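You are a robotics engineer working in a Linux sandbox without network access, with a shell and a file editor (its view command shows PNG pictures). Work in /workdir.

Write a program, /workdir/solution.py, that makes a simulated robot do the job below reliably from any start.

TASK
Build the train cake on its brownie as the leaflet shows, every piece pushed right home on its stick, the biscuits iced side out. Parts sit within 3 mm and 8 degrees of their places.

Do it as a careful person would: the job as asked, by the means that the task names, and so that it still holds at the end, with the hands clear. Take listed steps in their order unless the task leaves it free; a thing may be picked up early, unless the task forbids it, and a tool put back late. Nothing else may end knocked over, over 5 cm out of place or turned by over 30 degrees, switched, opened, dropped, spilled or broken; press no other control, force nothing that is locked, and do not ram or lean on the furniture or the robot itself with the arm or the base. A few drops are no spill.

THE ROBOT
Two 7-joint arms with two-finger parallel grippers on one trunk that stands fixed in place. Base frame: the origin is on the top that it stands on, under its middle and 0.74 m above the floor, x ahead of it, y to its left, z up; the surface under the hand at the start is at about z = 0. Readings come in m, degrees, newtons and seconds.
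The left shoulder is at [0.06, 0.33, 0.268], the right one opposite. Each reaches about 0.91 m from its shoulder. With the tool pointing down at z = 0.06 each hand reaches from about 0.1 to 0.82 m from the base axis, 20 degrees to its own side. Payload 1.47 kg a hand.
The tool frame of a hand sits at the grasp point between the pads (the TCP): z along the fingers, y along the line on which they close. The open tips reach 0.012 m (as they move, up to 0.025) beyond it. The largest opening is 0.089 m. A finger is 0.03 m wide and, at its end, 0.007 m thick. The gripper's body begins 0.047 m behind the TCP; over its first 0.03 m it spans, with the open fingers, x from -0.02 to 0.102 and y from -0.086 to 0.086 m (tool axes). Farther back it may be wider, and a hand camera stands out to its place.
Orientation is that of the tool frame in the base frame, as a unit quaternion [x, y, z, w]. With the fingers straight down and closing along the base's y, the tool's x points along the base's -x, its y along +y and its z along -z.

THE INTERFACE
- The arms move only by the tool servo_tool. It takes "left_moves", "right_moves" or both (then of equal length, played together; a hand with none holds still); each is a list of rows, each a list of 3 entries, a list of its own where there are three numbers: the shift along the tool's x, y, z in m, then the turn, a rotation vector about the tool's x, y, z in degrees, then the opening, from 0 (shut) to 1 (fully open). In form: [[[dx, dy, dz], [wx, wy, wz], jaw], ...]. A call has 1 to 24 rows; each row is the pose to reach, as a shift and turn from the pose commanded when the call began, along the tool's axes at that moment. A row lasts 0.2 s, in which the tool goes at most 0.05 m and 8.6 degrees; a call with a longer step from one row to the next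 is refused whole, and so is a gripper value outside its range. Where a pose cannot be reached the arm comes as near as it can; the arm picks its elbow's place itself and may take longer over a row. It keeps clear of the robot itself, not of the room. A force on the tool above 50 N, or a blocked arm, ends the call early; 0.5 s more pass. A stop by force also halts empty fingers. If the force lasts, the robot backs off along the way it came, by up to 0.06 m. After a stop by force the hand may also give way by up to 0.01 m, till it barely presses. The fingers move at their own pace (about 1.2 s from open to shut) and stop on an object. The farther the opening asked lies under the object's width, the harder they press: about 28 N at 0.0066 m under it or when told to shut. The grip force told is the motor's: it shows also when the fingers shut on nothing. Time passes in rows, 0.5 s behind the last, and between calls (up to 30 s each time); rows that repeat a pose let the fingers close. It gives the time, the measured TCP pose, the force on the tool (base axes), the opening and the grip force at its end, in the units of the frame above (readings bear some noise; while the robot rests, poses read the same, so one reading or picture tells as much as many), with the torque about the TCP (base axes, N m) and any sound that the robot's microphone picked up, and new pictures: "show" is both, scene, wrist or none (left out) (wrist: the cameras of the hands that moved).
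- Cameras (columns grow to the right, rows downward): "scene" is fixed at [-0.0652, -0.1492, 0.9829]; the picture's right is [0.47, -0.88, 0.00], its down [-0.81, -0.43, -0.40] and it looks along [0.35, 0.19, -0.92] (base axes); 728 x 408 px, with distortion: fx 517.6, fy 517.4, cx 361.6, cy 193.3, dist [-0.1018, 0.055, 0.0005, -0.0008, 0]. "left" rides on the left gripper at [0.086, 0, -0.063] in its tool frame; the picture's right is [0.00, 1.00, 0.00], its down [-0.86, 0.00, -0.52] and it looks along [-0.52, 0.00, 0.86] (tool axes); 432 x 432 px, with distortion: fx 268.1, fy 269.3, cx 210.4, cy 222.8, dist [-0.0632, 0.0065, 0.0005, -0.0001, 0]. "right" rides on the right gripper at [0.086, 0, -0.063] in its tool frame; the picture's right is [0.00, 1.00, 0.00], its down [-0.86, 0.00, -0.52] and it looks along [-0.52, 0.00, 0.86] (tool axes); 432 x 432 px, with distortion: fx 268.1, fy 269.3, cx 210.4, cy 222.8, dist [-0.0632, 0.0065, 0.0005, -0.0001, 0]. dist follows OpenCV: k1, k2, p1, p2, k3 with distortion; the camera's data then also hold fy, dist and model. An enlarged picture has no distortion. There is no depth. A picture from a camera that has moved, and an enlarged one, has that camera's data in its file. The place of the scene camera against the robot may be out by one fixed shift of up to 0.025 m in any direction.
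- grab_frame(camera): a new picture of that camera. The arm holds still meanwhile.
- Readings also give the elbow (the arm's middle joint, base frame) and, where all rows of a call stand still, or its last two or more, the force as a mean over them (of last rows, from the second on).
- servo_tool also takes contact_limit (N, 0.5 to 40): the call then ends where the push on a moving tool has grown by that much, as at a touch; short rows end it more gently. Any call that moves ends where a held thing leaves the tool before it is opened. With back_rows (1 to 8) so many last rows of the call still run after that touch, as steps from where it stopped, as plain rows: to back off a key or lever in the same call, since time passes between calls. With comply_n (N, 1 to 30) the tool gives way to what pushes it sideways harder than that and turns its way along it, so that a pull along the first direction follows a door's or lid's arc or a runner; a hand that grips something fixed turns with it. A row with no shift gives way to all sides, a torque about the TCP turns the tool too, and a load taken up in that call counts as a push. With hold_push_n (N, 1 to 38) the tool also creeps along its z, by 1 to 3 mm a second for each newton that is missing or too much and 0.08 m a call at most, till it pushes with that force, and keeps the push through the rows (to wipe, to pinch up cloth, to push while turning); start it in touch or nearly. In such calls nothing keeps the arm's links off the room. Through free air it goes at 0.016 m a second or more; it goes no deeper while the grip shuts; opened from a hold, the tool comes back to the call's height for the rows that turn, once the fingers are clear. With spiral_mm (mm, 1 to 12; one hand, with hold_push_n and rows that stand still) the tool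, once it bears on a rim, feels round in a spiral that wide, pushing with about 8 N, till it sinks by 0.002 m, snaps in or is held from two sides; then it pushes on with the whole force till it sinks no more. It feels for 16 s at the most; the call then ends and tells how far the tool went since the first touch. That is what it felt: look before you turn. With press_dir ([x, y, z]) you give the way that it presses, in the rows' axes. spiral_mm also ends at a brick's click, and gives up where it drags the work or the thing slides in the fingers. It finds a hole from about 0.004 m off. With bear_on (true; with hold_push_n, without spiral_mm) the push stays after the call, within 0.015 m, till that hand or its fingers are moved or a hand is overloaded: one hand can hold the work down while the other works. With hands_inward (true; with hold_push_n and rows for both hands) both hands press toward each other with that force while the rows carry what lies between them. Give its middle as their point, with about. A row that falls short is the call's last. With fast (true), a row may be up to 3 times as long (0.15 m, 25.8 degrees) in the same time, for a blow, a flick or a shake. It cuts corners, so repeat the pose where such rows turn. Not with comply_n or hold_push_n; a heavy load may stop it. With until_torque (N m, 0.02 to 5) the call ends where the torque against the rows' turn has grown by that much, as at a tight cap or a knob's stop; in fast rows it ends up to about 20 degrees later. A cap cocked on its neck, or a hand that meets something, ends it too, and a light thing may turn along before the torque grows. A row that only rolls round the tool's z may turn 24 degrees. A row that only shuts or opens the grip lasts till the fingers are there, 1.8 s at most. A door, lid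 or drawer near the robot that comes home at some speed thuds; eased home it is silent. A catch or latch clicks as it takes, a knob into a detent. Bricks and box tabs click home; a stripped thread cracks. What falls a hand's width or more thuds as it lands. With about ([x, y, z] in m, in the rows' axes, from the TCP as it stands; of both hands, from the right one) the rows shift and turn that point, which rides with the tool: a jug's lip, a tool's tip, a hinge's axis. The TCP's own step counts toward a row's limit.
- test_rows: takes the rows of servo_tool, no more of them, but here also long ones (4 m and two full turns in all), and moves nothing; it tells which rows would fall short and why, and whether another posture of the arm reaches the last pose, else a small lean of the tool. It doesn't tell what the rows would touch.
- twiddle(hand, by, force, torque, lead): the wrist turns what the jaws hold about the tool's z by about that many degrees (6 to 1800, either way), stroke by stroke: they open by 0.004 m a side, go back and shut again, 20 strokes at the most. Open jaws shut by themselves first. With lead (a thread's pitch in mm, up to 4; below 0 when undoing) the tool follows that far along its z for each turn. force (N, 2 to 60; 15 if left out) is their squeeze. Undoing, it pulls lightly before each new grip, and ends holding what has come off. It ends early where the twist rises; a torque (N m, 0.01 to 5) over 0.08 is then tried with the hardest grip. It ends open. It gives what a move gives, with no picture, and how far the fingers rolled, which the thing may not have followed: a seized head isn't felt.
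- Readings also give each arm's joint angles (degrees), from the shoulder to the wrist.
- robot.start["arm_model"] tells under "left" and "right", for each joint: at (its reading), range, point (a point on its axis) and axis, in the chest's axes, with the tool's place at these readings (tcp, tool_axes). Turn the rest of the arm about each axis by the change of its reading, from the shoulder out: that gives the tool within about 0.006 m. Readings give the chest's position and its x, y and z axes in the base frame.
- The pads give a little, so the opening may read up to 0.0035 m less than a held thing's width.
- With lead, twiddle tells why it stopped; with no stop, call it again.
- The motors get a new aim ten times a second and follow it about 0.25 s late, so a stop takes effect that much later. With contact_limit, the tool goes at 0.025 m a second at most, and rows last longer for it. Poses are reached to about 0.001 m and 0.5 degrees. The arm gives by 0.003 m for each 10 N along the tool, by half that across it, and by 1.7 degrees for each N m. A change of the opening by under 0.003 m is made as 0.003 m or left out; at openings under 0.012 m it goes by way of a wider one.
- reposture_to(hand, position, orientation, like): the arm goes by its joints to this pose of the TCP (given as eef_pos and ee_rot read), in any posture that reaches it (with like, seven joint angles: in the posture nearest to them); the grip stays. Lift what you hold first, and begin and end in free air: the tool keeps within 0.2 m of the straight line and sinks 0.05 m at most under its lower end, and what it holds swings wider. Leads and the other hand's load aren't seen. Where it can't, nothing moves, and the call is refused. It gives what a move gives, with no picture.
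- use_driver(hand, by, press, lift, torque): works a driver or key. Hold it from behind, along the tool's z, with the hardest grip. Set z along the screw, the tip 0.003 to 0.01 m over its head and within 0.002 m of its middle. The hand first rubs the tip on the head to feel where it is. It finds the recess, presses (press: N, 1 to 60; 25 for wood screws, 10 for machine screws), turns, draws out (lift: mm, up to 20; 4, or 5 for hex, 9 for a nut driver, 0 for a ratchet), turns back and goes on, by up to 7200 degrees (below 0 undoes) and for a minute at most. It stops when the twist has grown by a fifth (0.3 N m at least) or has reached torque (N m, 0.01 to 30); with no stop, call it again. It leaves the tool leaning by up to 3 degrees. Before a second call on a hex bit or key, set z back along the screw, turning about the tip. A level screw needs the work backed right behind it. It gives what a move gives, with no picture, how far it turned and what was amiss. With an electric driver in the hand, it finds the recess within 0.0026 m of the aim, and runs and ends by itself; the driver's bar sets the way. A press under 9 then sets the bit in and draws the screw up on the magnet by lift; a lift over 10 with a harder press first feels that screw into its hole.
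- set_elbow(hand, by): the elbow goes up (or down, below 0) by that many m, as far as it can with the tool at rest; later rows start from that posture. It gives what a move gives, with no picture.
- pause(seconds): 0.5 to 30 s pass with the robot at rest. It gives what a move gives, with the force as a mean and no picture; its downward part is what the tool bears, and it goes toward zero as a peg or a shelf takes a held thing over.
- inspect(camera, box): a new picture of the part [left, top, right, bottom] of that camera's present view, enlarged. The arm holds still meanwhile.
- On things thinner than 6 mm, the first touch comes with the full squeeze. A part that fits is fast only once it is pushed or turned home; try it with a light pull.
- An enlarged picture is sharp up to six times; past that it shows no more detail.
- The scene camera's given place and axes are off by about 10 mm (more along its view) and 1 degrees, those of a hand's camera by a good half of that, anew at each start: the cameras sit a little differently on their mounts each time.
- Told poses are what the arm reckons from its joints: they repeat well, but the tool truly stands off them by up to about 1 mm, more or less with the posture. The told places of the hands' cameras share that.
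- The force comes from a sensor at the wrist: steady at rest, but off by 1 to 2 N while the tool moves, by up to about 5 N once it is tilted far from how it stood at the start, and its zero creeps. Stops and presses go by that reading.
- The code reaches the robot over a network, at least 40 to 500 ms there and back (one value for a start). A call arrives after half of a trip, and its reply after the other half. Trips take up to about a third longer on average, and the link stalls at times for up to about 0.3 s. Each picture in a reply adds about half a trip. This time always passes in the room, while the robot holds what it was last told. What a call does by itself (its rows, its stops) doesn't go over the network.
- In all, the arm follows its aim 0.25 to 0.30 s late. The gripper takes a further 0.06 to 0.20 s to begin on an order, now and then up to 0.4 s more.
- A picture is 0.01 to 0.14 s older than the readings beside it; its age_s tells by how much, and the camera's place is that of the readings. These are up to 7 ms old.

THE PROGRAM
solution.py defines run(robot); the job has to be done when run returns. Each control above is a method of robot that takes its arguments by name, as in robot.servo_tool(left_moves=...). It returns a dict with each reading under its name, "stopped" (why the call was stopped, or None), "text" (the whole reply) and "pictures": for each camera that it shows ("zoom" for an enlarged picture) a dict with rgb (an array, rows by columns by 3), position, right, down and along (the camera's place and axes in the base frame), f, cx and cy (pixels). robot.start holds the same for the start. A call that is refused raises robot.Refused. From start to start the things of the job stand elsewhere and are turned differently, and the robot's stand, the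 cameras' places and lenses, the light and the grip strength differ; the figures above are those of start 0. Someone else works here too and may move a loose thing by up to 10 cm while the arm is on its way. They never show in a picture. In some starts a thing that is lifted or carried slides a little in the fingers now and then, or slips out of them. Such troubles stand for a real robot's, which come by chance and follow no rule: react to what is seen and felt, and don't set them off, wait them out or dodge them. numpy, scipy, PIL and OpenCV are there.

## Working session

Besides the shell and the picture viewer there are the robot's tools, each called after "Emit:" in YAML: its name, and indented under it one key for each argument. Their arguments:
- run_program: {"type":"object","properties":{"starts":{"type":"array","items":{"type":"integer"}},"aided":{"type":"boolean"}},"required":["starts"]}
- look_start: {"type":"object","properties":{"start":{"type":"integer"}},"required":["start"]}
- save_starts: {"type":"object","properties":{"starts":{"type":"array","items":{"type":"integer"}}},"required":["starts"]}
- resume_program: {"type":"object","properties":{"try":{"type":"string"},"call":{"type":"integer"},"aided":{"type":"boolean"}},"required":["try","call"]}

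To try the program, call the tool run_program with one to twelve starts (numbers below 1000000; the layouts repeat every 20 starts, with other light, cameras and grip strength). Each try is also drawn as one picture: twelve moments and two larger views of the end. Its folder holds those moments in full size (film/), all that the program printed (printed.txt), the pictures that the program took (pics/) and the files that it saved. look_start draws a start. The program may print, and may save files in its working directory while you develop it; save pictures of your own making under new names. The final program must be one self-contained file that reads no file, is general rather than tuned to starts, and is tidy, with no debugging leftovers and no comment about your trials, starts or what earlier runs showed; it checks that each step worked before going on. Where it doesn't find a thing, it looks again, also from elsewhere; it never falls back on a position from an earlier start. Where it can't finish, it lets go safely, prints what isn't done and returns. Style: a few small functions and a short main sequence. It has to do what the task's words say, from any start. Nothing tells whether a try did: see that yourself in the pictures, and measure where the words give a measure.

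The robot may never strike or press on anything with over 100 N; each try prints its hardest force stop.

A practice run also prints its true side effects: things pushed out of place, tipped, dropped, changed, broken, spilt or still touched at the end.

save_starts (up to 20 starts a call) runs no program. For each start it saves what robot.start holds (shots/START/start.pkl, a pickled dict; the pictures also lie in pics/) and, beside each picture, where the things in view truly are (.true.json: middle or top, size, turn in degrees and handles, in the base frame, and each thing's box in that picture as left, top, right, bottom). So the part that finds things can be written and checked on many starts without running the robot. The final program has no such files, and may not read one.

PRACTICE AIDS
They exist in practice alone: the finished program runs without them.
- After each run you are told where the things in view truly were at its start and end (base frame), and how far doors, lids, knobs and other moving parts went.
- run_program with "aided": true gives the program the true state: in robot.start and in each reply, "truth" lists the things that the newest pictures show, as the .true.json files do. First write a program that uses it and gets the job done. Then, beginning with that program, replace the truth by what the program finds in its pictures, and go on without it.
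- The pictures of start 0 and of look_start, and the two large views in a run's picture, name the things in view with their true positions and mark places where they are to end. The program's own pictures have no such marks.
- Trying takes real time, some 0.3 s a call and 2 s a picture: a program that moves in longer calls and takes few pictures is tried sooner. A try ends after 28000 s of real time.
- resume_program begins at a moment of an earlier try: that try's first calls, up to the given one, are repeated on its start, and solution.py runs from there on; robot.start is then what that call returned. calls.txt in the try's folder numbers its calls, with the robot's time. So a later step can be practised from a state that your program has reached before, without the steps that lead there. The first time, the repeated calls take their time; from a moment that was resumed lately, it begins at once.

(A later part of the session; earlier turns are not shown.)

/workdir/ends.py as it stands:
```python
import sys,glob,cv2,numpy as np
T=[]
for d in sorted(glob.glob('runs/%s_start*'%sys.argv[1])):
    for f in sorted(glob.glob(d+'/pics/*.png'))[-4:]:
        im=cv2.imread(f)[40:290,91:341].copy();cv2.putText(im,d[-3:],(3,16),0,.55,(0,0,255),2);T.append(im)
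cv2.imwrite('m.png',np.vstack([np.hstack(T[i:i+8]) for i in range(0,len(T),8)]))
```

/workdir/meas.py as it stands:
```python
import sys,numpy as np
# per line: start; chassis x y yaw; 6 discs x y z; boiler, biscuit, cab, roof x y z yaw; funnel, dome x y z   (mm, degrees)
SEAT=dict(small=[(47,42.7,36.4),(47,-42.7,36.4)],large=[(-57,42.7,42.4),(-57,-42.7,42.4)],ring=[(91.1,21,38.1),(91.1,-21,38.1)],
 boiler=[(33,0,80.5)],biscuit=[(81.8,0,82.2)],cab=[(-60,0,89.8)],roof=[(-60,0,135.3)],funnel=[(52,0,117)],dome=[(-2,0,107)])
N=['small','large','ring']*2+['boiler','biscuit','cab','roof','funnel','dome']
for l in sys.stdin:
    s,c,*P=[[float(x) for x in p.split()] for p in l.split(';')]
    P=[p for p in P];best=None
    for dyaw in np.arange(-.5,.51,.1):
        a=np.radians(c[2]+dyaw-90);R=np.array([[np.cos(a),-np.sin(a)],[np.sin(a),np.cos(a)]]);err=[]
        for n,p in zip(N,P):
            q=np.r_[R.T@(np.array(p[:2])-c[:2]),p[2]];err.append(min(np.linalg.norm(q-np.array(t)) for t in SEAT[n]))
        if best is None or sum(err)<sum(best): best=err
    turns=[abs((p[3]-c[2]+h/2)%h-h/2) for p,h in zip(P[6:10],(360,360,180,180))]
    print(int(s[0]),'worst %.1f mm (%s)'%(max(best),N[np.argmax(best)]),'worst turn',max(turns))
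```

Emit:
run_program:
  starts: [167,168,169,170,171,172,173,176,194,195,196,197]

```text
start 167: the program ran to its end; ended at 1330 s after 778 calls; force stops 0; side effects: none; picture: runs/066_start167/film.png
truly, at the start (base frame, m): brownie chassis middle [0.318, 0.064, 0.069], turned -91.0 degrees; small biscuit wheel middle [0.231, 0.234, 0.037], turned -92.0 degrees; large biscuit wheel middle [0.233, 0.319, 0.043], turned -92.0 degrees; ring sweet middle [0.236, 0.399, 0.035], turned -92.0 degrees; small biscuit wheel middle [0.247, -0.098, 0.037], turned -90.0 degrees; large biscuit wheel middle [0.248, -0.183, 0.043], turned -90.0 degrees; ring sweet middle [0.248, -0.263, 0.035], turned -90.0 degrees; swiss roll boiler middle [0.389, 0.266, 0.033], turned -22.0 degrees; chocolate biscuit middle [0.323, -0.262, 0.04], turned -90.0 degrees; cake cab middle [0.313, -0.186, 0.042], turned -59.0 degrees; chocolate roof middle [0.311, -0.072, 0.019], turned 97.0 degrees; wafer funnel middle [0.469, 0.454, 0.03], turned 165.0 degrees; gumdrop dome middle [0.424, -0.225, 0.028], turned 129.0 degrees; train cake leaflet middle [0.593, 0.092, 0.133], turned -88.0 degrees; second train cake board middle [0.328, -0.182, 0.016], turned -90.0 degrees; first train cake board middle [0.313, 0.317, 0.016], turned -92.0 degrees
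truly, at the end (base frame, m): brownie chassis middle [0.32, 0.064, 0.069], turned -91.0 degrees; small biscuit wheel middle [0.274, 0.108, 0.036], turned 179.0 degrees; large biscuit wheel middle [0.378, 0.106, 0.042], turned 179.0 degrees; ring sweet middle [0.229, 0.087, 0.038], turned 89.0 degrees; small biscuit wheel middle [0.272, 0.022, 0.036], turned -1.0 degrees; large biscuit wheel middle [0.376, 0.02, 0.042], turned -1.0 degrees; ring sweet middle [0.228, 0.045, 0.037], turned -91.0 degrees; swiss roll boiler middle [0.287, 0.065, 0.081], turned -92.0 degrees; chocolate biscuit middle [0.239, 0.067, 0.082], turned -92.0 degrees; cake cab middle [0.38, 0.063, 0.09], turned 89.0 degrees; chocolate roof middle [0.381, 0.064, 0.135], turned 89.0 degrees; wafer funnel middle [0.269, 0.066, 0.117], turned 49.0 degrees; gumdrop dome middle [0.322, 0.064, 0.107], turned 21.0 degrees

start 168: the program ran to its end; ended at 1342 s after 763 calls; force stops 0; side effects: none; picture: runs/066_start168/film.png
truly, at the start (base frame, m): brownie chassis middle [0.256, -0.084, 0.069], turned -91.0 degrees; small biscuit wheel middle [0.186, 0.076, 0.037], turned -86.0 degrees; large biscuit wheel middle [0.181, 0.16, 0.043], turned -86.0 degrees; small biscuit wheel middle [0.208, -0.234, 0.037], turned -94.0 degrees; large biscuit wheel middle [0.202, -0.319, 0.043], turned -94.0 degrees; ring sweet middle [0.197, -0.399, 0.035], turned -94.0 degrees; swiss roll boiler middle [0.311, 0.065, 0.033], turned 85.0 degrees; chocolate biscuit middle [0.272, -0.404, 0.04], turned -94.0 degrees; cake cab middle [0.303, -0.229, 0.042], turned -119.0 degrees; chocolate roof middle [0.347, -0.334, 0.019], turned -4.0 degrees; wafer funnel middle [0.294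, 0.213, 0.019], turned 97.0 degrees; gumdrop dome middle [0.351, -0.415, 0.032], turned -94.0 degrees; train cake leaflet middle [0.534, -0.082, 0.133], turned -91.0 degrees; second train cake board middle [0.282, -0.325, 0.016], turned -94.0 degrees; first train cake board middle [0.26, 0.165, 0.016], turned -86.0 degrees
truly, at the end (base frame, m): brownie chassis middle [0.257, -0.084, 0.069], turned -91.0 degrees; small biscuit wheel middle [0.211, -0.04, 0.036], turned 179.0 degrees; large biscuit wheel middle [0.315, -0.041, 0.042], turned 179.0 degrees; ring sweet middle [0.166, -0.061, 0.037], turned 89.0 degrees; small biscuit wheel middle [0.21, -0.126, 0.036], turned -1.0 degrees; large biscuit wheel middle [0.314, -0.127, 0.042], turned -1.0 degrees; ring sweet middle [0.165, -0.103, 0.038], turned 89.0 degrees; swiss roll boiler middle [0.225, -0.083, 0.081], turned -91.0 degrees; chocolate biscuit middle [0.176, -0.083, 0.082], turned -91.0 degrees; cake cab middle [0.318, -0.084, 0.09], turned -90.0 degrees; chocolate roof middle [0.317, -0.085, 0.135], turned -91.0 degrees; wafer funnel middle [0.206, -0.083, 0.117], turned -63.0 degrees; gumdrop dome middle [0.259, -0.084, 0.107], turned 158.0 degrees; second train cake board middle [0.282, -0.325, 0.016], turned -94.0 degrees

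start 169: the program ran to its end; ended at 1213 s after 721 calls; force stops 0; side effects: none; picture: runs/066_start169/film.png
truly, at the start (base frame, m): brownie chassis middle [0.26, 0.014, 0.069], turned -96.0 degrees; small biscuit wheel middle [0.194, 0.178, 0.037], turned -97.0 degrees; large biscuit wheel middle [0.204, 0.263, 0.043], turned -97.0 degrees; ring sweet middle [0.213, 0.342, 0.035], turned -97.0 degrees; small biscuit wheel middle [0.203, -0.137, 0.037], turned -96.0 degrees; large biscuit wheel middle [0.194, -0.222, 0.043], turned -96.0 degrees; ring sweet middle [0.185, -0.301, 0.035], turned -96.0 degrees; swiss roll boiler middle [0.371, 0.189, 0.033], turned 21.0 degrees; chocolate biscuit middle [0.26, -0.309, 0.04], turned -96.0 degrees; cake cab middle [0.259, -0.137, 0.042], turned 77.0 degrees; chocolate roof middle [0.381, -0.257, 0.019], turned -93.0 degrees; wafer funnel middle [0.302, 0.345, 0.019], turned -53.0 degrees; gumdrop dome middle [0.36, -0.135, 0.028], turned -9.0 degrees; train cake leaflet middle [0.539, 0.0, 0.133], turned -90.0 degrees; second train cake board middle [0.273, -0.23, 0.016], turned -96.0 degrees; first train cake board middle [0.283, 0.253, 0.016], turned -97.0 degrees
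truly, at the end (base frame, m): brownie chassis middle [0.263, 0.013, 0.069], turned -96.0 degrees; small biscuit wheel middle [0.221, 0.061, 0.036], turned 174.0 degrees; large biscuit wheel middle [0.324, 0.05, 0.042], turned 174.0 degrees; ring sweet middle [0.174, 0.044, 0.037], turned 84.0 degrees; small biscuit wheel middle [0.212, -0.024, 0.036], turned -6.0 degrees; large biscuit wheel middle [0.315, -0.035, 0.042], turned -6.0 degrees; ring sweet middle [0.17, 0.002, 0.037], turned -96.0 degrees; swiss roll boiler middle [0.23, 0.017, 0.081], turned -96.0 degrees; chocolate biscuit middle [0.181, 0.022, 0.082], turned -96.0 degrees; cake cab middle [0.322, 0.007, 0.09], turned 84.0 degrees; chocolate roof middle [0.323, 0.007, 0.135], turned -96.0 degrees; wafer funnel middle [0.211, 0.019, 0.117], turned -9.0 degrees; gumdrop dome middle [0.264, 0.014, 0.107], turned -136.0 degrees

start 170: the program ran to its end; ended at 1072 s after 733 calls; force stops 0; side effects: none; picture: runs/066_start170/film.png
truly, at the start (base frame, m): brownie chassis middle [0.32, -0.087, 0.069], turned -92.0 degrees; small biscuit wheel middle [0.255, 0.083, 0.037], turned -95.0 degrees; large biscuit wheel middle [0.262, 0.168, 0.043], turned -95.0 degrees; ring sweet middle [0.268, 0.248, 0.035], turned -95.0 degrees; small biscuit wheel middle [0.23, -0.243, 0.037], turned -87.0 degrees; large biscuit wheel middle [0.235, -0.328, 0.043], turned -87.0 degrees; ring sweet middle [0.239, -0.408, 0.035], turned -87.0 degrees; swiss roll boiler middle [0.38, 0.131, 0.033], turned 71.0 degrees; chocolate biscuit middle [0.314, -0.404, 0.04], turned -87.0 degrees; cake cab middle [0.345, -0.246, 0.042], turned 42.0 degrees; chocolate roof middle [0.38,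 -0.325, 0.019], turned 3.0 degrees; wafer funnel middle [0.415, 0.209, 0.019], turned -85.0 degrees; gumdrop dome middle [0.311, -0.341, 0.028], turned 125.0 degrees; train cake leaflet middle [0.587, -0.113, 0.133], turned -88.0 degrees; first train cake board middle [0.342, 0.162, 0.016], turned -95.0 degrees; second train cake board middle [0.315, -0.323, 0.016], turned -87.0 degrees
truly, at the end (base frame, m): brownie chassis middle [0.324, -0.089, 0.069], turned -92.0 degrees; small biscuit wheel middle [0.279, -0.044, 0.036], turned 178.0 degrees; large biscuit wheel middle [0.383, -0.048, 0.042], turned 178.0 degrees; ring sweet middle [0.234, -0.065, 0.037], turned -92.0 degrees; small biscuit wheel middle [0.276, -0.13, 0.036], turned -2.0 degrees; large biscuit wheel middle [0.379, -0.134, 0.042], turned -2.0 degrees; ring sweet middle [0.232, -0.107, 0.038], turned 88.0 degrees; swiss roll boiler middle [0.291, -0.088, 0.081], turned -91.0 degrees; chocolate biscuit middle [0.242, -0.087, 0.082], turned -91.0 degrees; cake cab middle [0.384, -0.092, 0.09], turned 88.0 degrees; chocolate roof middle [0.384, -0.092, 0.135], turned 88.0 degrees; wafer funnel middle [0.272, -0.088, 0.117], turned 87.0 degrees; gumdrop dome middle [0.325, -0.089, 0.107], turned 22.0 degrees; second train cake board middle [0.315, -0.323, 0.016], turned -87.0 degrees

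start 171: the program ran to its end; ended at 1045 s after 726 calls; force stops 0; side effects: none; picture: runs/066_start171/film.png
truly, at the start (base frame, m): brownie chassis middle [0.25, 0.064, 0.069], turned -91.0 degrees; small biscuit wheel middle [0.195, 0.23, 0.037], turned -90.0 degrees; large biscuit wheel middle [0.195, 0.315, 0.043], turned -90.0 degrees; ring sweet middle [0.195, 0.395, 0.035], turned -90.0 degrees; small biscuit wheel middle [0.189, -0.09, 0.037], turned -87.0 degrees; large biscuit wheel middle [0.193, -0.175, 0.043], turned -87.0 degrees; ring sweet middle [0.196, -0.255, 0.035], turned -87.0 degrees; swiss roll boiler middle [0.282, 0.255, 0.033], turned -113.0 degrees; chocolate biscuit middle [0.271, -0.251, 0.04], turned -87.0 degrees; cake cab middle [0.272, -0.078, 0.042], turned 74.0 degrees; chocolate roof middle [0.338, -0.173, 0.019], turned 3.0 degrees; wafer funnel middle [0.411, 0.27, 0.013], turned -95.0 degrees; gumdrop dome middle [0.268, -0.174, 0.028], turned -30.0 degrees; second train cake board middle [0.272, -0.171, 0.016], turned -87.0 degrees; train cake leaflet middle [0.55, 0.072, 0.133], turned -90.0 degrees; first train cake board middle [0.275, 0.315, 0.016], turned -90.0 degrees
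truly, at the end (base frame, m): brownie chassis middle [0.252, 0.064, 0.069], turned -91.0 degrees; small biscuit wheel middle [0.206, 0.108, 0.036], turned 179.0 degrees; large biscuit wheel middle [0.31, 0.106, 0.042], turned 179.0 degrees; ring sweet middle [0.161, 0.087, 0.037], turned 89.0 degrees; small biscuit wheel middle [0.204, 0.022, 0.036], turned -1.0 degrees; large biscuit wheel middle [0.308, 0.02, 0.042], turned -1.0 degrees; ring sweet middle [0.16, 0.045, 0.037], turned -91.0 degrees; swiss roll boiler middle [0.219, 0.065, 0.081], turned -92.0 degrees; chocolate biscuit middle [0.17, 0.066, 0.082], turned -92.0 degrees; cake cab middle [0.312, 0.063, 0.09], turned 89.0 degrees; chocolate roof middle [0.312, 0.062, 0.135], turned 89.0 degrees; wafer funnel middle [0.2, 0.065, 0.117], turned -34.0 degrees; gumdrop dome middle [0.253, 0.063, 0.107], turned 23.0 degrees; first train cake board middle [0.275, 0.315, 0.016], turned -90.0 degrees

start 172: the program ran to its end; ended at 1242 s after 763 calls; force stops 0; side effects: none; picture: runs/066_start172/film.png
truly, at the start (base frame, m): brownie chassis middle [0.276, -0.077, 0.069], turned -102.0 degrees; small biscuit wheel middle [0.195, 0.08, 0.037], turned -90.0 degrees; large biscuit wheel middle [0.195, 0.165, 0.043], turned -90.0 degrees; small biscuit wheel middle [0.197, -0.245, 0.037], turned -91.0 degrees; large biscuit wheel middle [0.196, -0.33, 0.043], turned -91.0 degrees; ring sweet middle [0.195, -0.41, 0.035], turned -91.0 degrees; swiss roll boiler middle [0.378, 0.09, 0.033], turned 98.0 degrees; chocolate biscuit middle [0.27, -0.411, 0.04], turned -91.0 degrees; cake cab middle [0.337, -0.252, 0.042], turned -91.0 degrees; chocolate roof middle [0.381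, -0.349, 0.019], turned -3.0 degrees; wafer funnel middle [0.27, 0.148, 0.019], turned 28.0 degrees; gumdrop dome middle [0.27, -0.255, 0.028], turned 173.0 degrees; train cake leaflet middle [0.555, -0.075, 0.133], turned -90.0 degrees; second train cake board middle [0.276, -0.331, 0.016], turned -91.0 degrees; first train cake board middle [0.275, 0.165, 0.016], turned -90.0 degrees
truly, at the end (base frame, m): brownie chassis middle [0.277, -0.076, 0.069], turned -102.0 degrees; small biscuit wheel middle [0.239, -0.025, 0.036], turned 168.0 degrees; large biscuit wheel middle [0.341, -0.046, 0.042], turned 168.0 degrees; ring sweet middle [0.191, -0.037, 0.037], turned -102.0 degrees; small biscuit wheel middle [0.222, -0.109, 0.036], turned -12.0 degrees; large biscuit wheel middle [0.324, -0.13, 0.042], turned -11.0 degrees; ring sweet middle [0.183, -0.078, 0.037], turned 78.0 degrees; swiss roll boiler middle [0.245, -0.07, 0.081], turned -102.0 degrees; chocolate biscuit middle [0.197, -0.059, 0.082], turned -102.0 degrees; cake cab middle [0.335, -0.088, 0.09], turned -102.0 degrees; chocolate roof middle [0.335, -0.089, 0.135], turned 78.0 degrees; wafer funnel middle [0.226, -0.066, 0.117], turned -153.0 degrees; gumdrop dome middle [0.279, -0.076, 0.107], turned -116.0 degrees; second train cake board middle [0.276, -0.331, 0.016], turned -91.0 degrees

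start 173: the program ran to its end; ended at 1019 s after 717 calls; force stops 0; side effects: none; picture: runs/066_start173/film.png
truly, at the start (base frame, m): brownie chassis middle [0.262, 0.024, 0.069], turned -92.0 degrees; small biscuit wheel middle [0.184, 0.183, 0.037], turned -93.0 degrees; large biscuit wheel middle [0.188, 0.268, 0.043], turned -93.0 degrees; ring sweet middle [0.191, 0.348, 0.035], turned -93.0 degrees; small biscuit wheel middle [0.207, -0.14, 0.037], turned -86.0 degrees; large biscuit wheel middle [0.212, -0.225, 0.043], turned -86.0 degrees; ring sweet middle [0.217, -0.305, 0.035], turned -86.0 degrees; swiss roll boiler middle [0.292, 0.254, 0.033], turned 91.0 degrees; chocolate biscuit middle [0.292, -0.3, 0.04], turned -86.0 degrees; cake cab middle [0.27, -0.232, 0.042], turned 81.0 degrees; chocolate roof middle [0.345, -0.188, 0.019], turned 102.0 degrees; wafer funnel middle [0.396, 0.35, 0.013], turned -102.0 degrees; gumdrop dome middle [0.328, -0.289, 0.028], turned -10.0 degrees; train cake leaflet middle [0.536, 0.04, 0.133], turned -90.0 degrees; second train cake board middle [0.292, -0.22, 0.016], turned -86.0 degrees; first train cake board middle [0.268, 0.264, 0.016], turned -93.0 degrees
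truly, at the end (base frame, m): brownie chassis middle [0.263, 0.024, 0.069], turned -91.0 degrees; small biscuit wheel middle [0.217, 0.068, 0.036], turned 179.0 degrees; large biscuit wheel middle [0.321, 0.066, 0.042], turned 179.0 degrees; ring sweet middle [0.172, 0.047, 0.038], turned 89.0 degrees; small biscuit wheel middle [0.215, -0.018, 0.036], turned -1.0 degrees; large biscuit wheel middle [0.319, -0.021, 0.042], turned -1.0 degrees; ring sweet middle [0.171, 0.005, 0.037], turned -91.0 degrees; swiss roll boiler middle [0.23, 0.025, 0.081], turned -92.0 degrees; chocolate biscuit middle [0.181, 0.026, 0.082], turned -92.0 degrees; cake cab middle [0.323, 0.022, 0.09], turned 89.0 degrees; chocolate roof middle [0.323, 0.023, 0.135], turned 89.0 degrees; wafer funnel middle [0.211, 0.025, 0.117], turned 114.0 degrees; gumdrop dome middle [0.264, 0.023, 0.107], turned -163.0 degrees

start 176: the program ran to its end; ended at 1227 s after 776 calls; force stops 0; side effects: none; picture: runs/066_start176/film.png
truly, at the start (base frame, m): brownie chassis middle [0.271, -0.018, 0.069], turned -86.0 degrees; small biscuit wheel middle [0.209, 0.131, 0.037], turned -85.0 degrees; large biscuit wheel middle [0.202, 0.216, 0.043], turned -85.0 degrees; ring sweet middle [0.195, 0.295, 0.035], turned -85.0 degrees; small biscuit wheel middle [0.202, -0.177, 0.037], turned -96.0 degrees; large biscuit wheel middle [0.193, -0.262, 0.043], turned -96.0 degrees; ring sweet middle [0.184, -0.341, 0.035], turned -96.0 degrees; swiss roll boiler middle [0.367, 0.144, 0.033], turned -9.0 degrees; chocolate biscuit middle [0.259, -0.349, 0.04], turned -96.0 degrees; cake cab middle [0.351, -0.171, 0.042], turned 79.0 degrees; chocolate roof middle [0.337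, -0.282, 0.019], turned -6.0 degrees; wafer funnel middle [0.289, 0.239, 0.019], turned -115.0 degrees; gumdrop dome middle [0.264, -0.196, 0.028], turned -62.0 degrees; train cake leaflet middle [0.532, -0.041, 0.133], turned -94.0 degrees; first train cake board middle [0.282, 0.222, 0.016], turned -85.0 degrees
truly, at the end (base frame, m): brownie chassis middle [0.272, -0.018, 0.069], turned -86.0 degrees; small biscuit wheel middle [0.223, 0.022, 0.036], turned -176.0 degrees; large biscuit wheel middle [0.327, 0.028, 0.042], turned -176.0 degrees; ring sweet middle [0.18, -0.003, 0.037], turned -86.0 degrees; small biscuit wheel middle [0.228, -0.064, 0.036], turned 4.0 degrees; large biscuit wheel middle [0.332, -0.058, 0.042], turned 4.0 degrees; ring sweet middle [0.182, -0.045, 0.037], turned 94.0 degrees; swiss roll boiler middle [0.24, -0.02, 0.081], turned -87.0 degrees; chocolate biscuit middle [0.191, -0.022, 0.082], turned -87.0 degrees; cake cab middle [0.332, -0.014, 0.09], turned 94.0 degrees; chocolate roof middle [0.333, -0.015, 0.135], turned -87.0 degrees; wafer funnel middle [0.221, -0.021, 0.117], turned -21.0 degrees; gumdrop dome middle [0.274, -0.019, 0.107], turned -3.0 degrees

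start 194: the program ran to its end; ended at 1162 s after 754 calls; force stops 0; side effects: none; picture: runs/066_start194/film.png
truly, at the start (base frame, m): brownie chassis middle [0.27, 0.025, 0.069], turned -90.0 degrees; small biscuit wheel middle [0.199, 0.185, 0.037], turned -94.0 degrees; large biscuit wheel middle [0.204, 0.269, 0.043], turned -94.0 degrees; ring sweet middle [0.209, 0.349, 0.035], turned -94.0 degrees; small biscuit wheel middle [0.199, -0.134, 0.037], turned -91.0 degrees; large biscuit wheel middle [0.198, -0.219, 0.043], turned -91.0 degrees; ring sweet middle [0.197, -0.299, 0.035], turned -91.0 degrees; swiss roll boiler middle [0.362, 0.151, 0.033], turned 84.0 degrees; chocolate biscuit middle [0.272, -0.3, 0.04], turned -91.0 degrees; cake cab middle [0.36, -0.176, 0.042], turned -88.0 degrees; chocolate roof middle [0.26, -0.117, 0.019], turned 95.0 degrees; wafer funnel middle [0.276, 0.265, 0.019], turned 172.0 degrees; gumdrop dome middle [0.388, -0.215, 0.019], turned 1.0 degrees; train cake leaflet middle [0.547, -0.004, 0.133], turned -89.0 degrees; first train cake board middle [0.284, 0.264, 0.016], turned -94.0 degrees; second train cake board middle [0.278, -0.22, 0.016], turned -91.0 degrees
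truly, at the end (base frame, m): brownie chassis middle [0.271, 0.024, 0.069], turned -90.0 degrees; small biscuit wheel middle [0.223, 0.066, 0.036], turned 180.0 degrees; large biscuit wheel middle [0.327, 0.067, 0.042], turned -180.0 degrees; ring sweet middle [0.179, 0.044, 0.037], turned -90.0 degrees; small biscuit wheel middle [0.224, -0.02, 0.036], turned 0.0 degrees; large biscuit wheel middle [0.328, -0.019, 0.042], turned 0.0 degrees; ring sweet middle [0.179, 0.002, 0.037], turned -90.0 degrees; swiss roll boiler middle [0.238, 0.023, 0.081], turned -90.0 degrees; chocolate biscuit middle [0.189, 0.023, 0.082], turned -90.0 degrees; cake cab middle [0.331, 0.024, 0.09], turned -90.0 degrees; chocolate roof middle [0.331, 0.024, 0.135], turned 91.0 degrees; wafer funnel middle [0.219, 0.023, 0.117], turned -62.0 degrees; gumdrop dome middle [0.273, 0.023, 0.107], turned 87.0 degrees

start 195: the program ran to its end; ended at 1203 s after 728 calls; force stops 0; side effects: none; picture: runs/066_start195/film.png
truly, at the start (base frame, m): brownie chassis middle [0.255, 0.094, 0.069], turned -88.0 degrees; small biscuit wheel middle [0.195, 0.23, 0.037], turned -90.0 degrees; large biscuit wheel middle [0.195, 0.315, 0.043], turned -90.0 degrees; ring sweet middle [0.195, 0.395, 0.035], turned -90.0 degrees; small biscuit wheel middle [0.201, -0.087, 0.037], turned -86.0 degrees; large biscuit wheel middle [0.207, -0.172, 0.043], turned -86.0 degrees; ring sweet middle [0.213, -0.252, 0.035], turned -86.0 degrees; swiss roll boiler middle [0.286, 0.311, 0.033], turned -87.0 degrees; chocolate biscuit middle [0.288, -0.246, 0.04], turned -86.0 degrees; cake cab middle [0.279, -0.053, 0.042], turned 126.0 degrees; chocolate roof middle [0.382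, -0.184, 0.019], turned 24.0 degrees; wafer funnel middle [0.28, 0.379, 0.019], turned 77.0 degrees; gumdrop dome middle [0.272, -0.194, 0.028], turned 82.0 degrees; train cake leaflet middle [0.535, 0.093, 0.133], turned -93.0 degrees; second train cake board middle [0.287, -0.166, 0.016], turned -86.0 degrees; first train cake board middle [0.275, 0.315, 0.016], turned -90.0 degrees
truly, at the end (base frame, m): brownie chassis middle [0.256, 0.092, 0.069], turned -88.0 degrees; small biscuit wheel middle [0.207, 0.133, 0.036], turned -178.0 degrees; large biscuit wheel middle [0.311, 0.137, 0.042], turned -178.0 degrees; ring sweet middle [0.163, 0.109, 0.037], turned 92.0 degrees; small biscuit wheel middle [0.211, 0.047, 0.036], turned 2.0 degrees; large biscuit wheel middle [0.315, 0.051, 0.042], turned 2.0 degrees; ring sweet middle [0.165, 0.067, 0.037], turned -88.0 degrees; swiss roll boiler middle [0.223, 0.091, 0.081], turned -89.0 degrees; chocolate biscuit middle [0.175, 0.09, 0.082], turned -89.0 degrees; cake cab middle [0.316, 0.094, 0.09], turned 93.0 degrees; chocolate roof middle [0.315, 0.094, 0.135], turned -88.0 degrees; wafer funnel middle [0.205, 0.091, 0.117], turned -23.0 degrees; gumdrop dome middle [0.258, 0.092, 0.107], turned -45.0 degrees; first train cake board middle [0.275, 0.315, 0.016], turned -90.0 degrees

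start 196: the program ran to its end; ended at 1389 s after 787 calls; force stops 0; side effects: none; picture: runs/066_start196/film.png
truly, at the start (base frame, m): brownie chassis middle [0.271, -0.018, 0.069], turned -86.0 degrees; small biscuit wheel middle [0.209, 0.131, 0.037], turned -85.0 degrees; large biscuit wheel middle [0.202, 0.215, 0.043], turned -85.0 degrees; ring sweet middle [0.195, 0.295, 0.035], turned -85.0 degrees; small biscuit wheel middle [0.202, -0.177, 0.037], turned -96.0 degrees; large biscuit wheel middle [0.193, -0.262, 0.043], turned -96.0 degrees; ring sweet middle [0.184, -0.341, 0.035], turned -96.0 degrees; swiss roll boiler middle [0.367, 0.144, 0.033], turned -9.0 degrees; chocolate biscuit middle [0.259, -0.349, 0.04], turned -96.0 degrees; cake cab middle [0.351, -0.171, 0.042], turned 79.0 degrees; chocolate roof middle [0.337, -0.283, 0.019], turned -6.0 degrees; wafer funnel middle [0.289, 0.239, 0.019], turned -115.0 degrees; gumdrop dome middle [0.264, -0.196, 0.028], turned -62.0 degrees; train cake leaflet middle [0.532, -0.041, 0.133], turned -94.0 degrees; first train cake board middle [0.282, 0.222, 0.016], turned -85.0 degrees; second train cake board middle [0.272, -0.27, 0.016], turned -96.0 degrees
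truly, at the end (base frame, m): brownie chassis middle [0.272, -0.021, 0.069], turned -86.0 degrees; small biscuit wheel middle [0.222, 0.019, 0.036], turned -176.0 degrees; large biscuit wheel middle [0.326, 0.027, 0.042], turned -176.0 degrees; ring sweet middle [0.179, -0.007, 0.037], turned -86.0 degrees; small biscuit wheel middle [0.229, -0.067, 0.036], turned 4.0 degrees; large biscuit wheel middle [0.332, -0.059, 0.042], turned 5.0 degrees; ring sweet middle [0.183, -0.049, 0.037], turned -86.0 degrees; swiss roll boiler middle [0.239, -0.023, 0.081], turned -86.0 degrees; chocolate biscuit middle [0.191, -0.027, 0.082], turned -86.0 degrees; cake cab middle [0.332, -0.016, 0.09], turned 95.0 degrees; chocolate roof middle [0.332, -0.015, 0.135], turned -85.0 degrees; wafer funnel middle [0.221, -0.024, 0.117], turned -8.0 degrees; gumdrop dome middle [0.273, -0.02, 0.107], turned 163.0 degrees

start 197: the program ran to its end; ended at 1155 s after 779 calls; force stops 0; side effects: none; picture: runs/066_start197/film.png
truly, at the start (base frame, m): brownie chassis middle [0.313, -0.026, 0.069], turned -85.0 degrees; small biscuit wheel middle [0.229, 0.132, 0.037], turned -91.0 degrees; large biscuit wheel middle [0.23, 0.217, 0.043], turned -91.0 degrees; ring sweet middle [0.232, 0.297, 0.035], turned -91.0 degrees; small biscuit wheel middle [0.223, -0.2, 0.037], turned -81.0 degrees; large biscuit wheel middle [0.235, -0.284, 0.043], turned -81.0 degrees; ring sweet middle [0.247, -0.363, 0.035], turned -81.0 degrees; swiss roll boiler middle [0.315, 0.229, 0.033], turned -102.0 degrees; chocolate biscuit middle [0.322, -0.352, 0.04], turned -81.0 degrees; cake cab middle [0.41, -0.161, 0.042], turned 171.0 degrees; chocolate roof middle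 [0.326, -0.27, 0.019], turned 17.0 degrees; wafer funnel middle [0.418, 0.152, 0.017], turned 96.0 degrees; gumdrop dome middle [0.49, -0.299, 0.011], turned 156.0 degrees; train cake leaflet middle [0.587, -0.048, 0.133], turned -85.0 degrees; second train cake board middle [0.314, -0.272, 0.016], turned -81.0 degrees; first train cake board middle [0.31, 0.216, 0.016], turned -91.0 degrees
truly, at the end (base frame, m): brownie chassis middle [0.314, -0.026, 0.069], turned -85.0 degrees; small biscuit wheel middle [0.264, 0.013, 0.036], turned -175.0 degrees; large biscuit wheel middle [0.368, 0.021, 0.042], turned -175.0 degrees; ring sweet middle [0.222, -0.013, 0.037], turned -85.0 degrees; small biscuit wheel middle [0.271, -0.073, 0.036], turned 5.0 degrees; large biscuit wheel middle [0.375, -0.065, 0.042], turned 5.0 degrees; ring sweet middle [0.225, -0.054, 0.037], turned 94.0 degrees; swiss roll boiler middle [0.282, -0.029, 0.081], turned -85.0 degrees; chocolate biscuit middle [0.232, -0.034, 0.082], turned -85.0 degrees; cake cab middle [0.374, -0.022, 0.09], turned -85.0 degrees; chocolate roof middle [0.374, -0.022, 0.135], turned 95.0 degrees; wafer funnel middle [0.263, -0.031, 0.117], turned -45.0 degrees; gumdrop dome middle [0.316, -0.026, 0.107], turned -84.0 degrees
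```

```bash
cd /workdir && python meas.py <<'E'
167;320 64 -91;274 108 36;378 106 42;229 87 38;272 22 36;376 20 42;228 45 37;287 65 81 -92;239 67 82 -92;380 63 90 89;381 64 135 89;269 66 117;322 64 107
168;257 -84 -91;211 -40 36;315 -41 42;166 -61 37;210 -126 36;314 -127 42;165 -103 38;225 -83 81 -91;176 -83 82 -91;318 -84 90 -90;317 -85 135 -91;206 -83 117;259 -84 107
169;263 13 -96;221 61 36;324 50 42;174 44 37;212 -24 36;315 -35 42;170 2 37;230 17 81 -96;181 22 82 -96;322 7 90 84;323 7 135 -96;211 19 117;264 14 107
170;324 -89 -92;279 -44 36;383 -48 42;234 -65 37;276 -130 36;379 -134 42;232 -107 38;291 -88 81 -91;242 -87 82 -91;384 -92 90 88;384 -92 135 88;272 -88 117;325 -89 107
171;252 64 -91;206 108 36;310 106 42;161 87 37;204 22 36;308 20 42;160 45 37;219 65 81 -92;170 66 82 -92;312 63 90 89;312 62 135 89;200 65 117;253 63 107
172;277 -76 -102;239 -25 36;341 -46 42;191 -37 37;222 -109 36;324 -130 42;183 -78 37;245 -70 81 -102;197 -59 82 -102;335 -88 90 -102;335 -89 135 78;226 -66 117;279 -76 107
173;263 24 -91;217 68 36;321 66 42;172 47 38;215 -18 36;319 -21 42;171 5 37;230 25 81 -92;181 26 82 -92;323 22 90 89;323 23 135 89;211 25 117;264 23 107
176;272 -18 -86;223 22 36;327 28 42;180 -3 37;228 -64 36;332 -58 42;182 -45 37;240 -20 81 -87;191 -22 82 -87;332 -14 90 94;333 -15 135 -87;221 -21 117;274 -19 107
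194;271 24 -90;223 66 36;327 67 42;179 44 37;224 -20 36;328 -19 42;179 2 37;238 23 81 -90;189 23 82 -90;331 24 90 -90;331 24 135 91;219 23 117;273 23 107
195;256 92 -88;207 133 36;311 137 42;163 109 37;211 47 36;315 51 42;165 67 37;223 91 81 -89;175 90 82 -89;316 94 90 93;315 94 135 -88;205 91 117;258 92 107
196;272 -21 -86;222 19 36;326 27 42;179 -7 37;229 -67 36;332 -59 42;183 -49 37;239 -23 81 -86;191 -27 82 -86;332 -16 90 95;332 -15 135 -85;221 -24 117;273 -20 107
197;314 -26 -85;264 13 36;368 21 42;222 -13 37;271 -73 36;375 -65 42;225 -54 37;282 -29 81 -85;232 -34 82 -85;374 -22 90 -85;374 -22 135 95;263 -31 117;316 -26 107
E
for d in runs/066_*; do echo $d $(wc -c < $d/printed.txt) $(head -c 300 $d/printed.txt); done
python ends.py 066; ls runs/066_start167; ls runs/066_start167/film
python - <<'E'
import cv2,glob
im=cv2.imread('runs/066_start167/film.png');print(im.shape)
E
```

```text
167 worst 1.6 mm (roof) worst turn 1.0
168 worst 1.4 mm (cab) worst turn 1.0
169 worst 1.6 mm (dome) worst turn 0.0
170 worst 1.2 mm (ring) worst turn 1.0
171 worst 1.4 mm (dome) worst turn 1.0
172 worst 1.5 mm (ring) worst turn 0.0
173 worst 1.4 mm (dome) worst turn 1.0
176 worst 1.3 mm (roof) worst turn 1.0
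194 worst 1.6 mm (ring) worst turn 1.0
195 worst 1.7 mm (ring) worst turn 1.0
196 worst 1.4 mm (funnel) worst turn 1.0
197 worst 1.5 mm (biscuit) worst turn 0.0
runs/066_start167 0
runs/066_start168 0
runs/066_start169 0
runs/066_start170 0
runs/066_start171 0
runs/066_start172 0
runs/066_start173 0
runs/066_start176 0
runs/066_start194 0
runs/066_start195 0
runs/066_start196 0
runs/066_start197 0
calls.txt
film
film.png
pics
printed.txt
solution.py
00_0s.png
01_52s.png
02_103s.png
03_167s.png
04_239s.png
05_331s.png
06_455s.png
07_631s.png
08_866s.png
09_1017s.png
10_1194s.png
11_1330s.png
(1000, 1280, 3)
```

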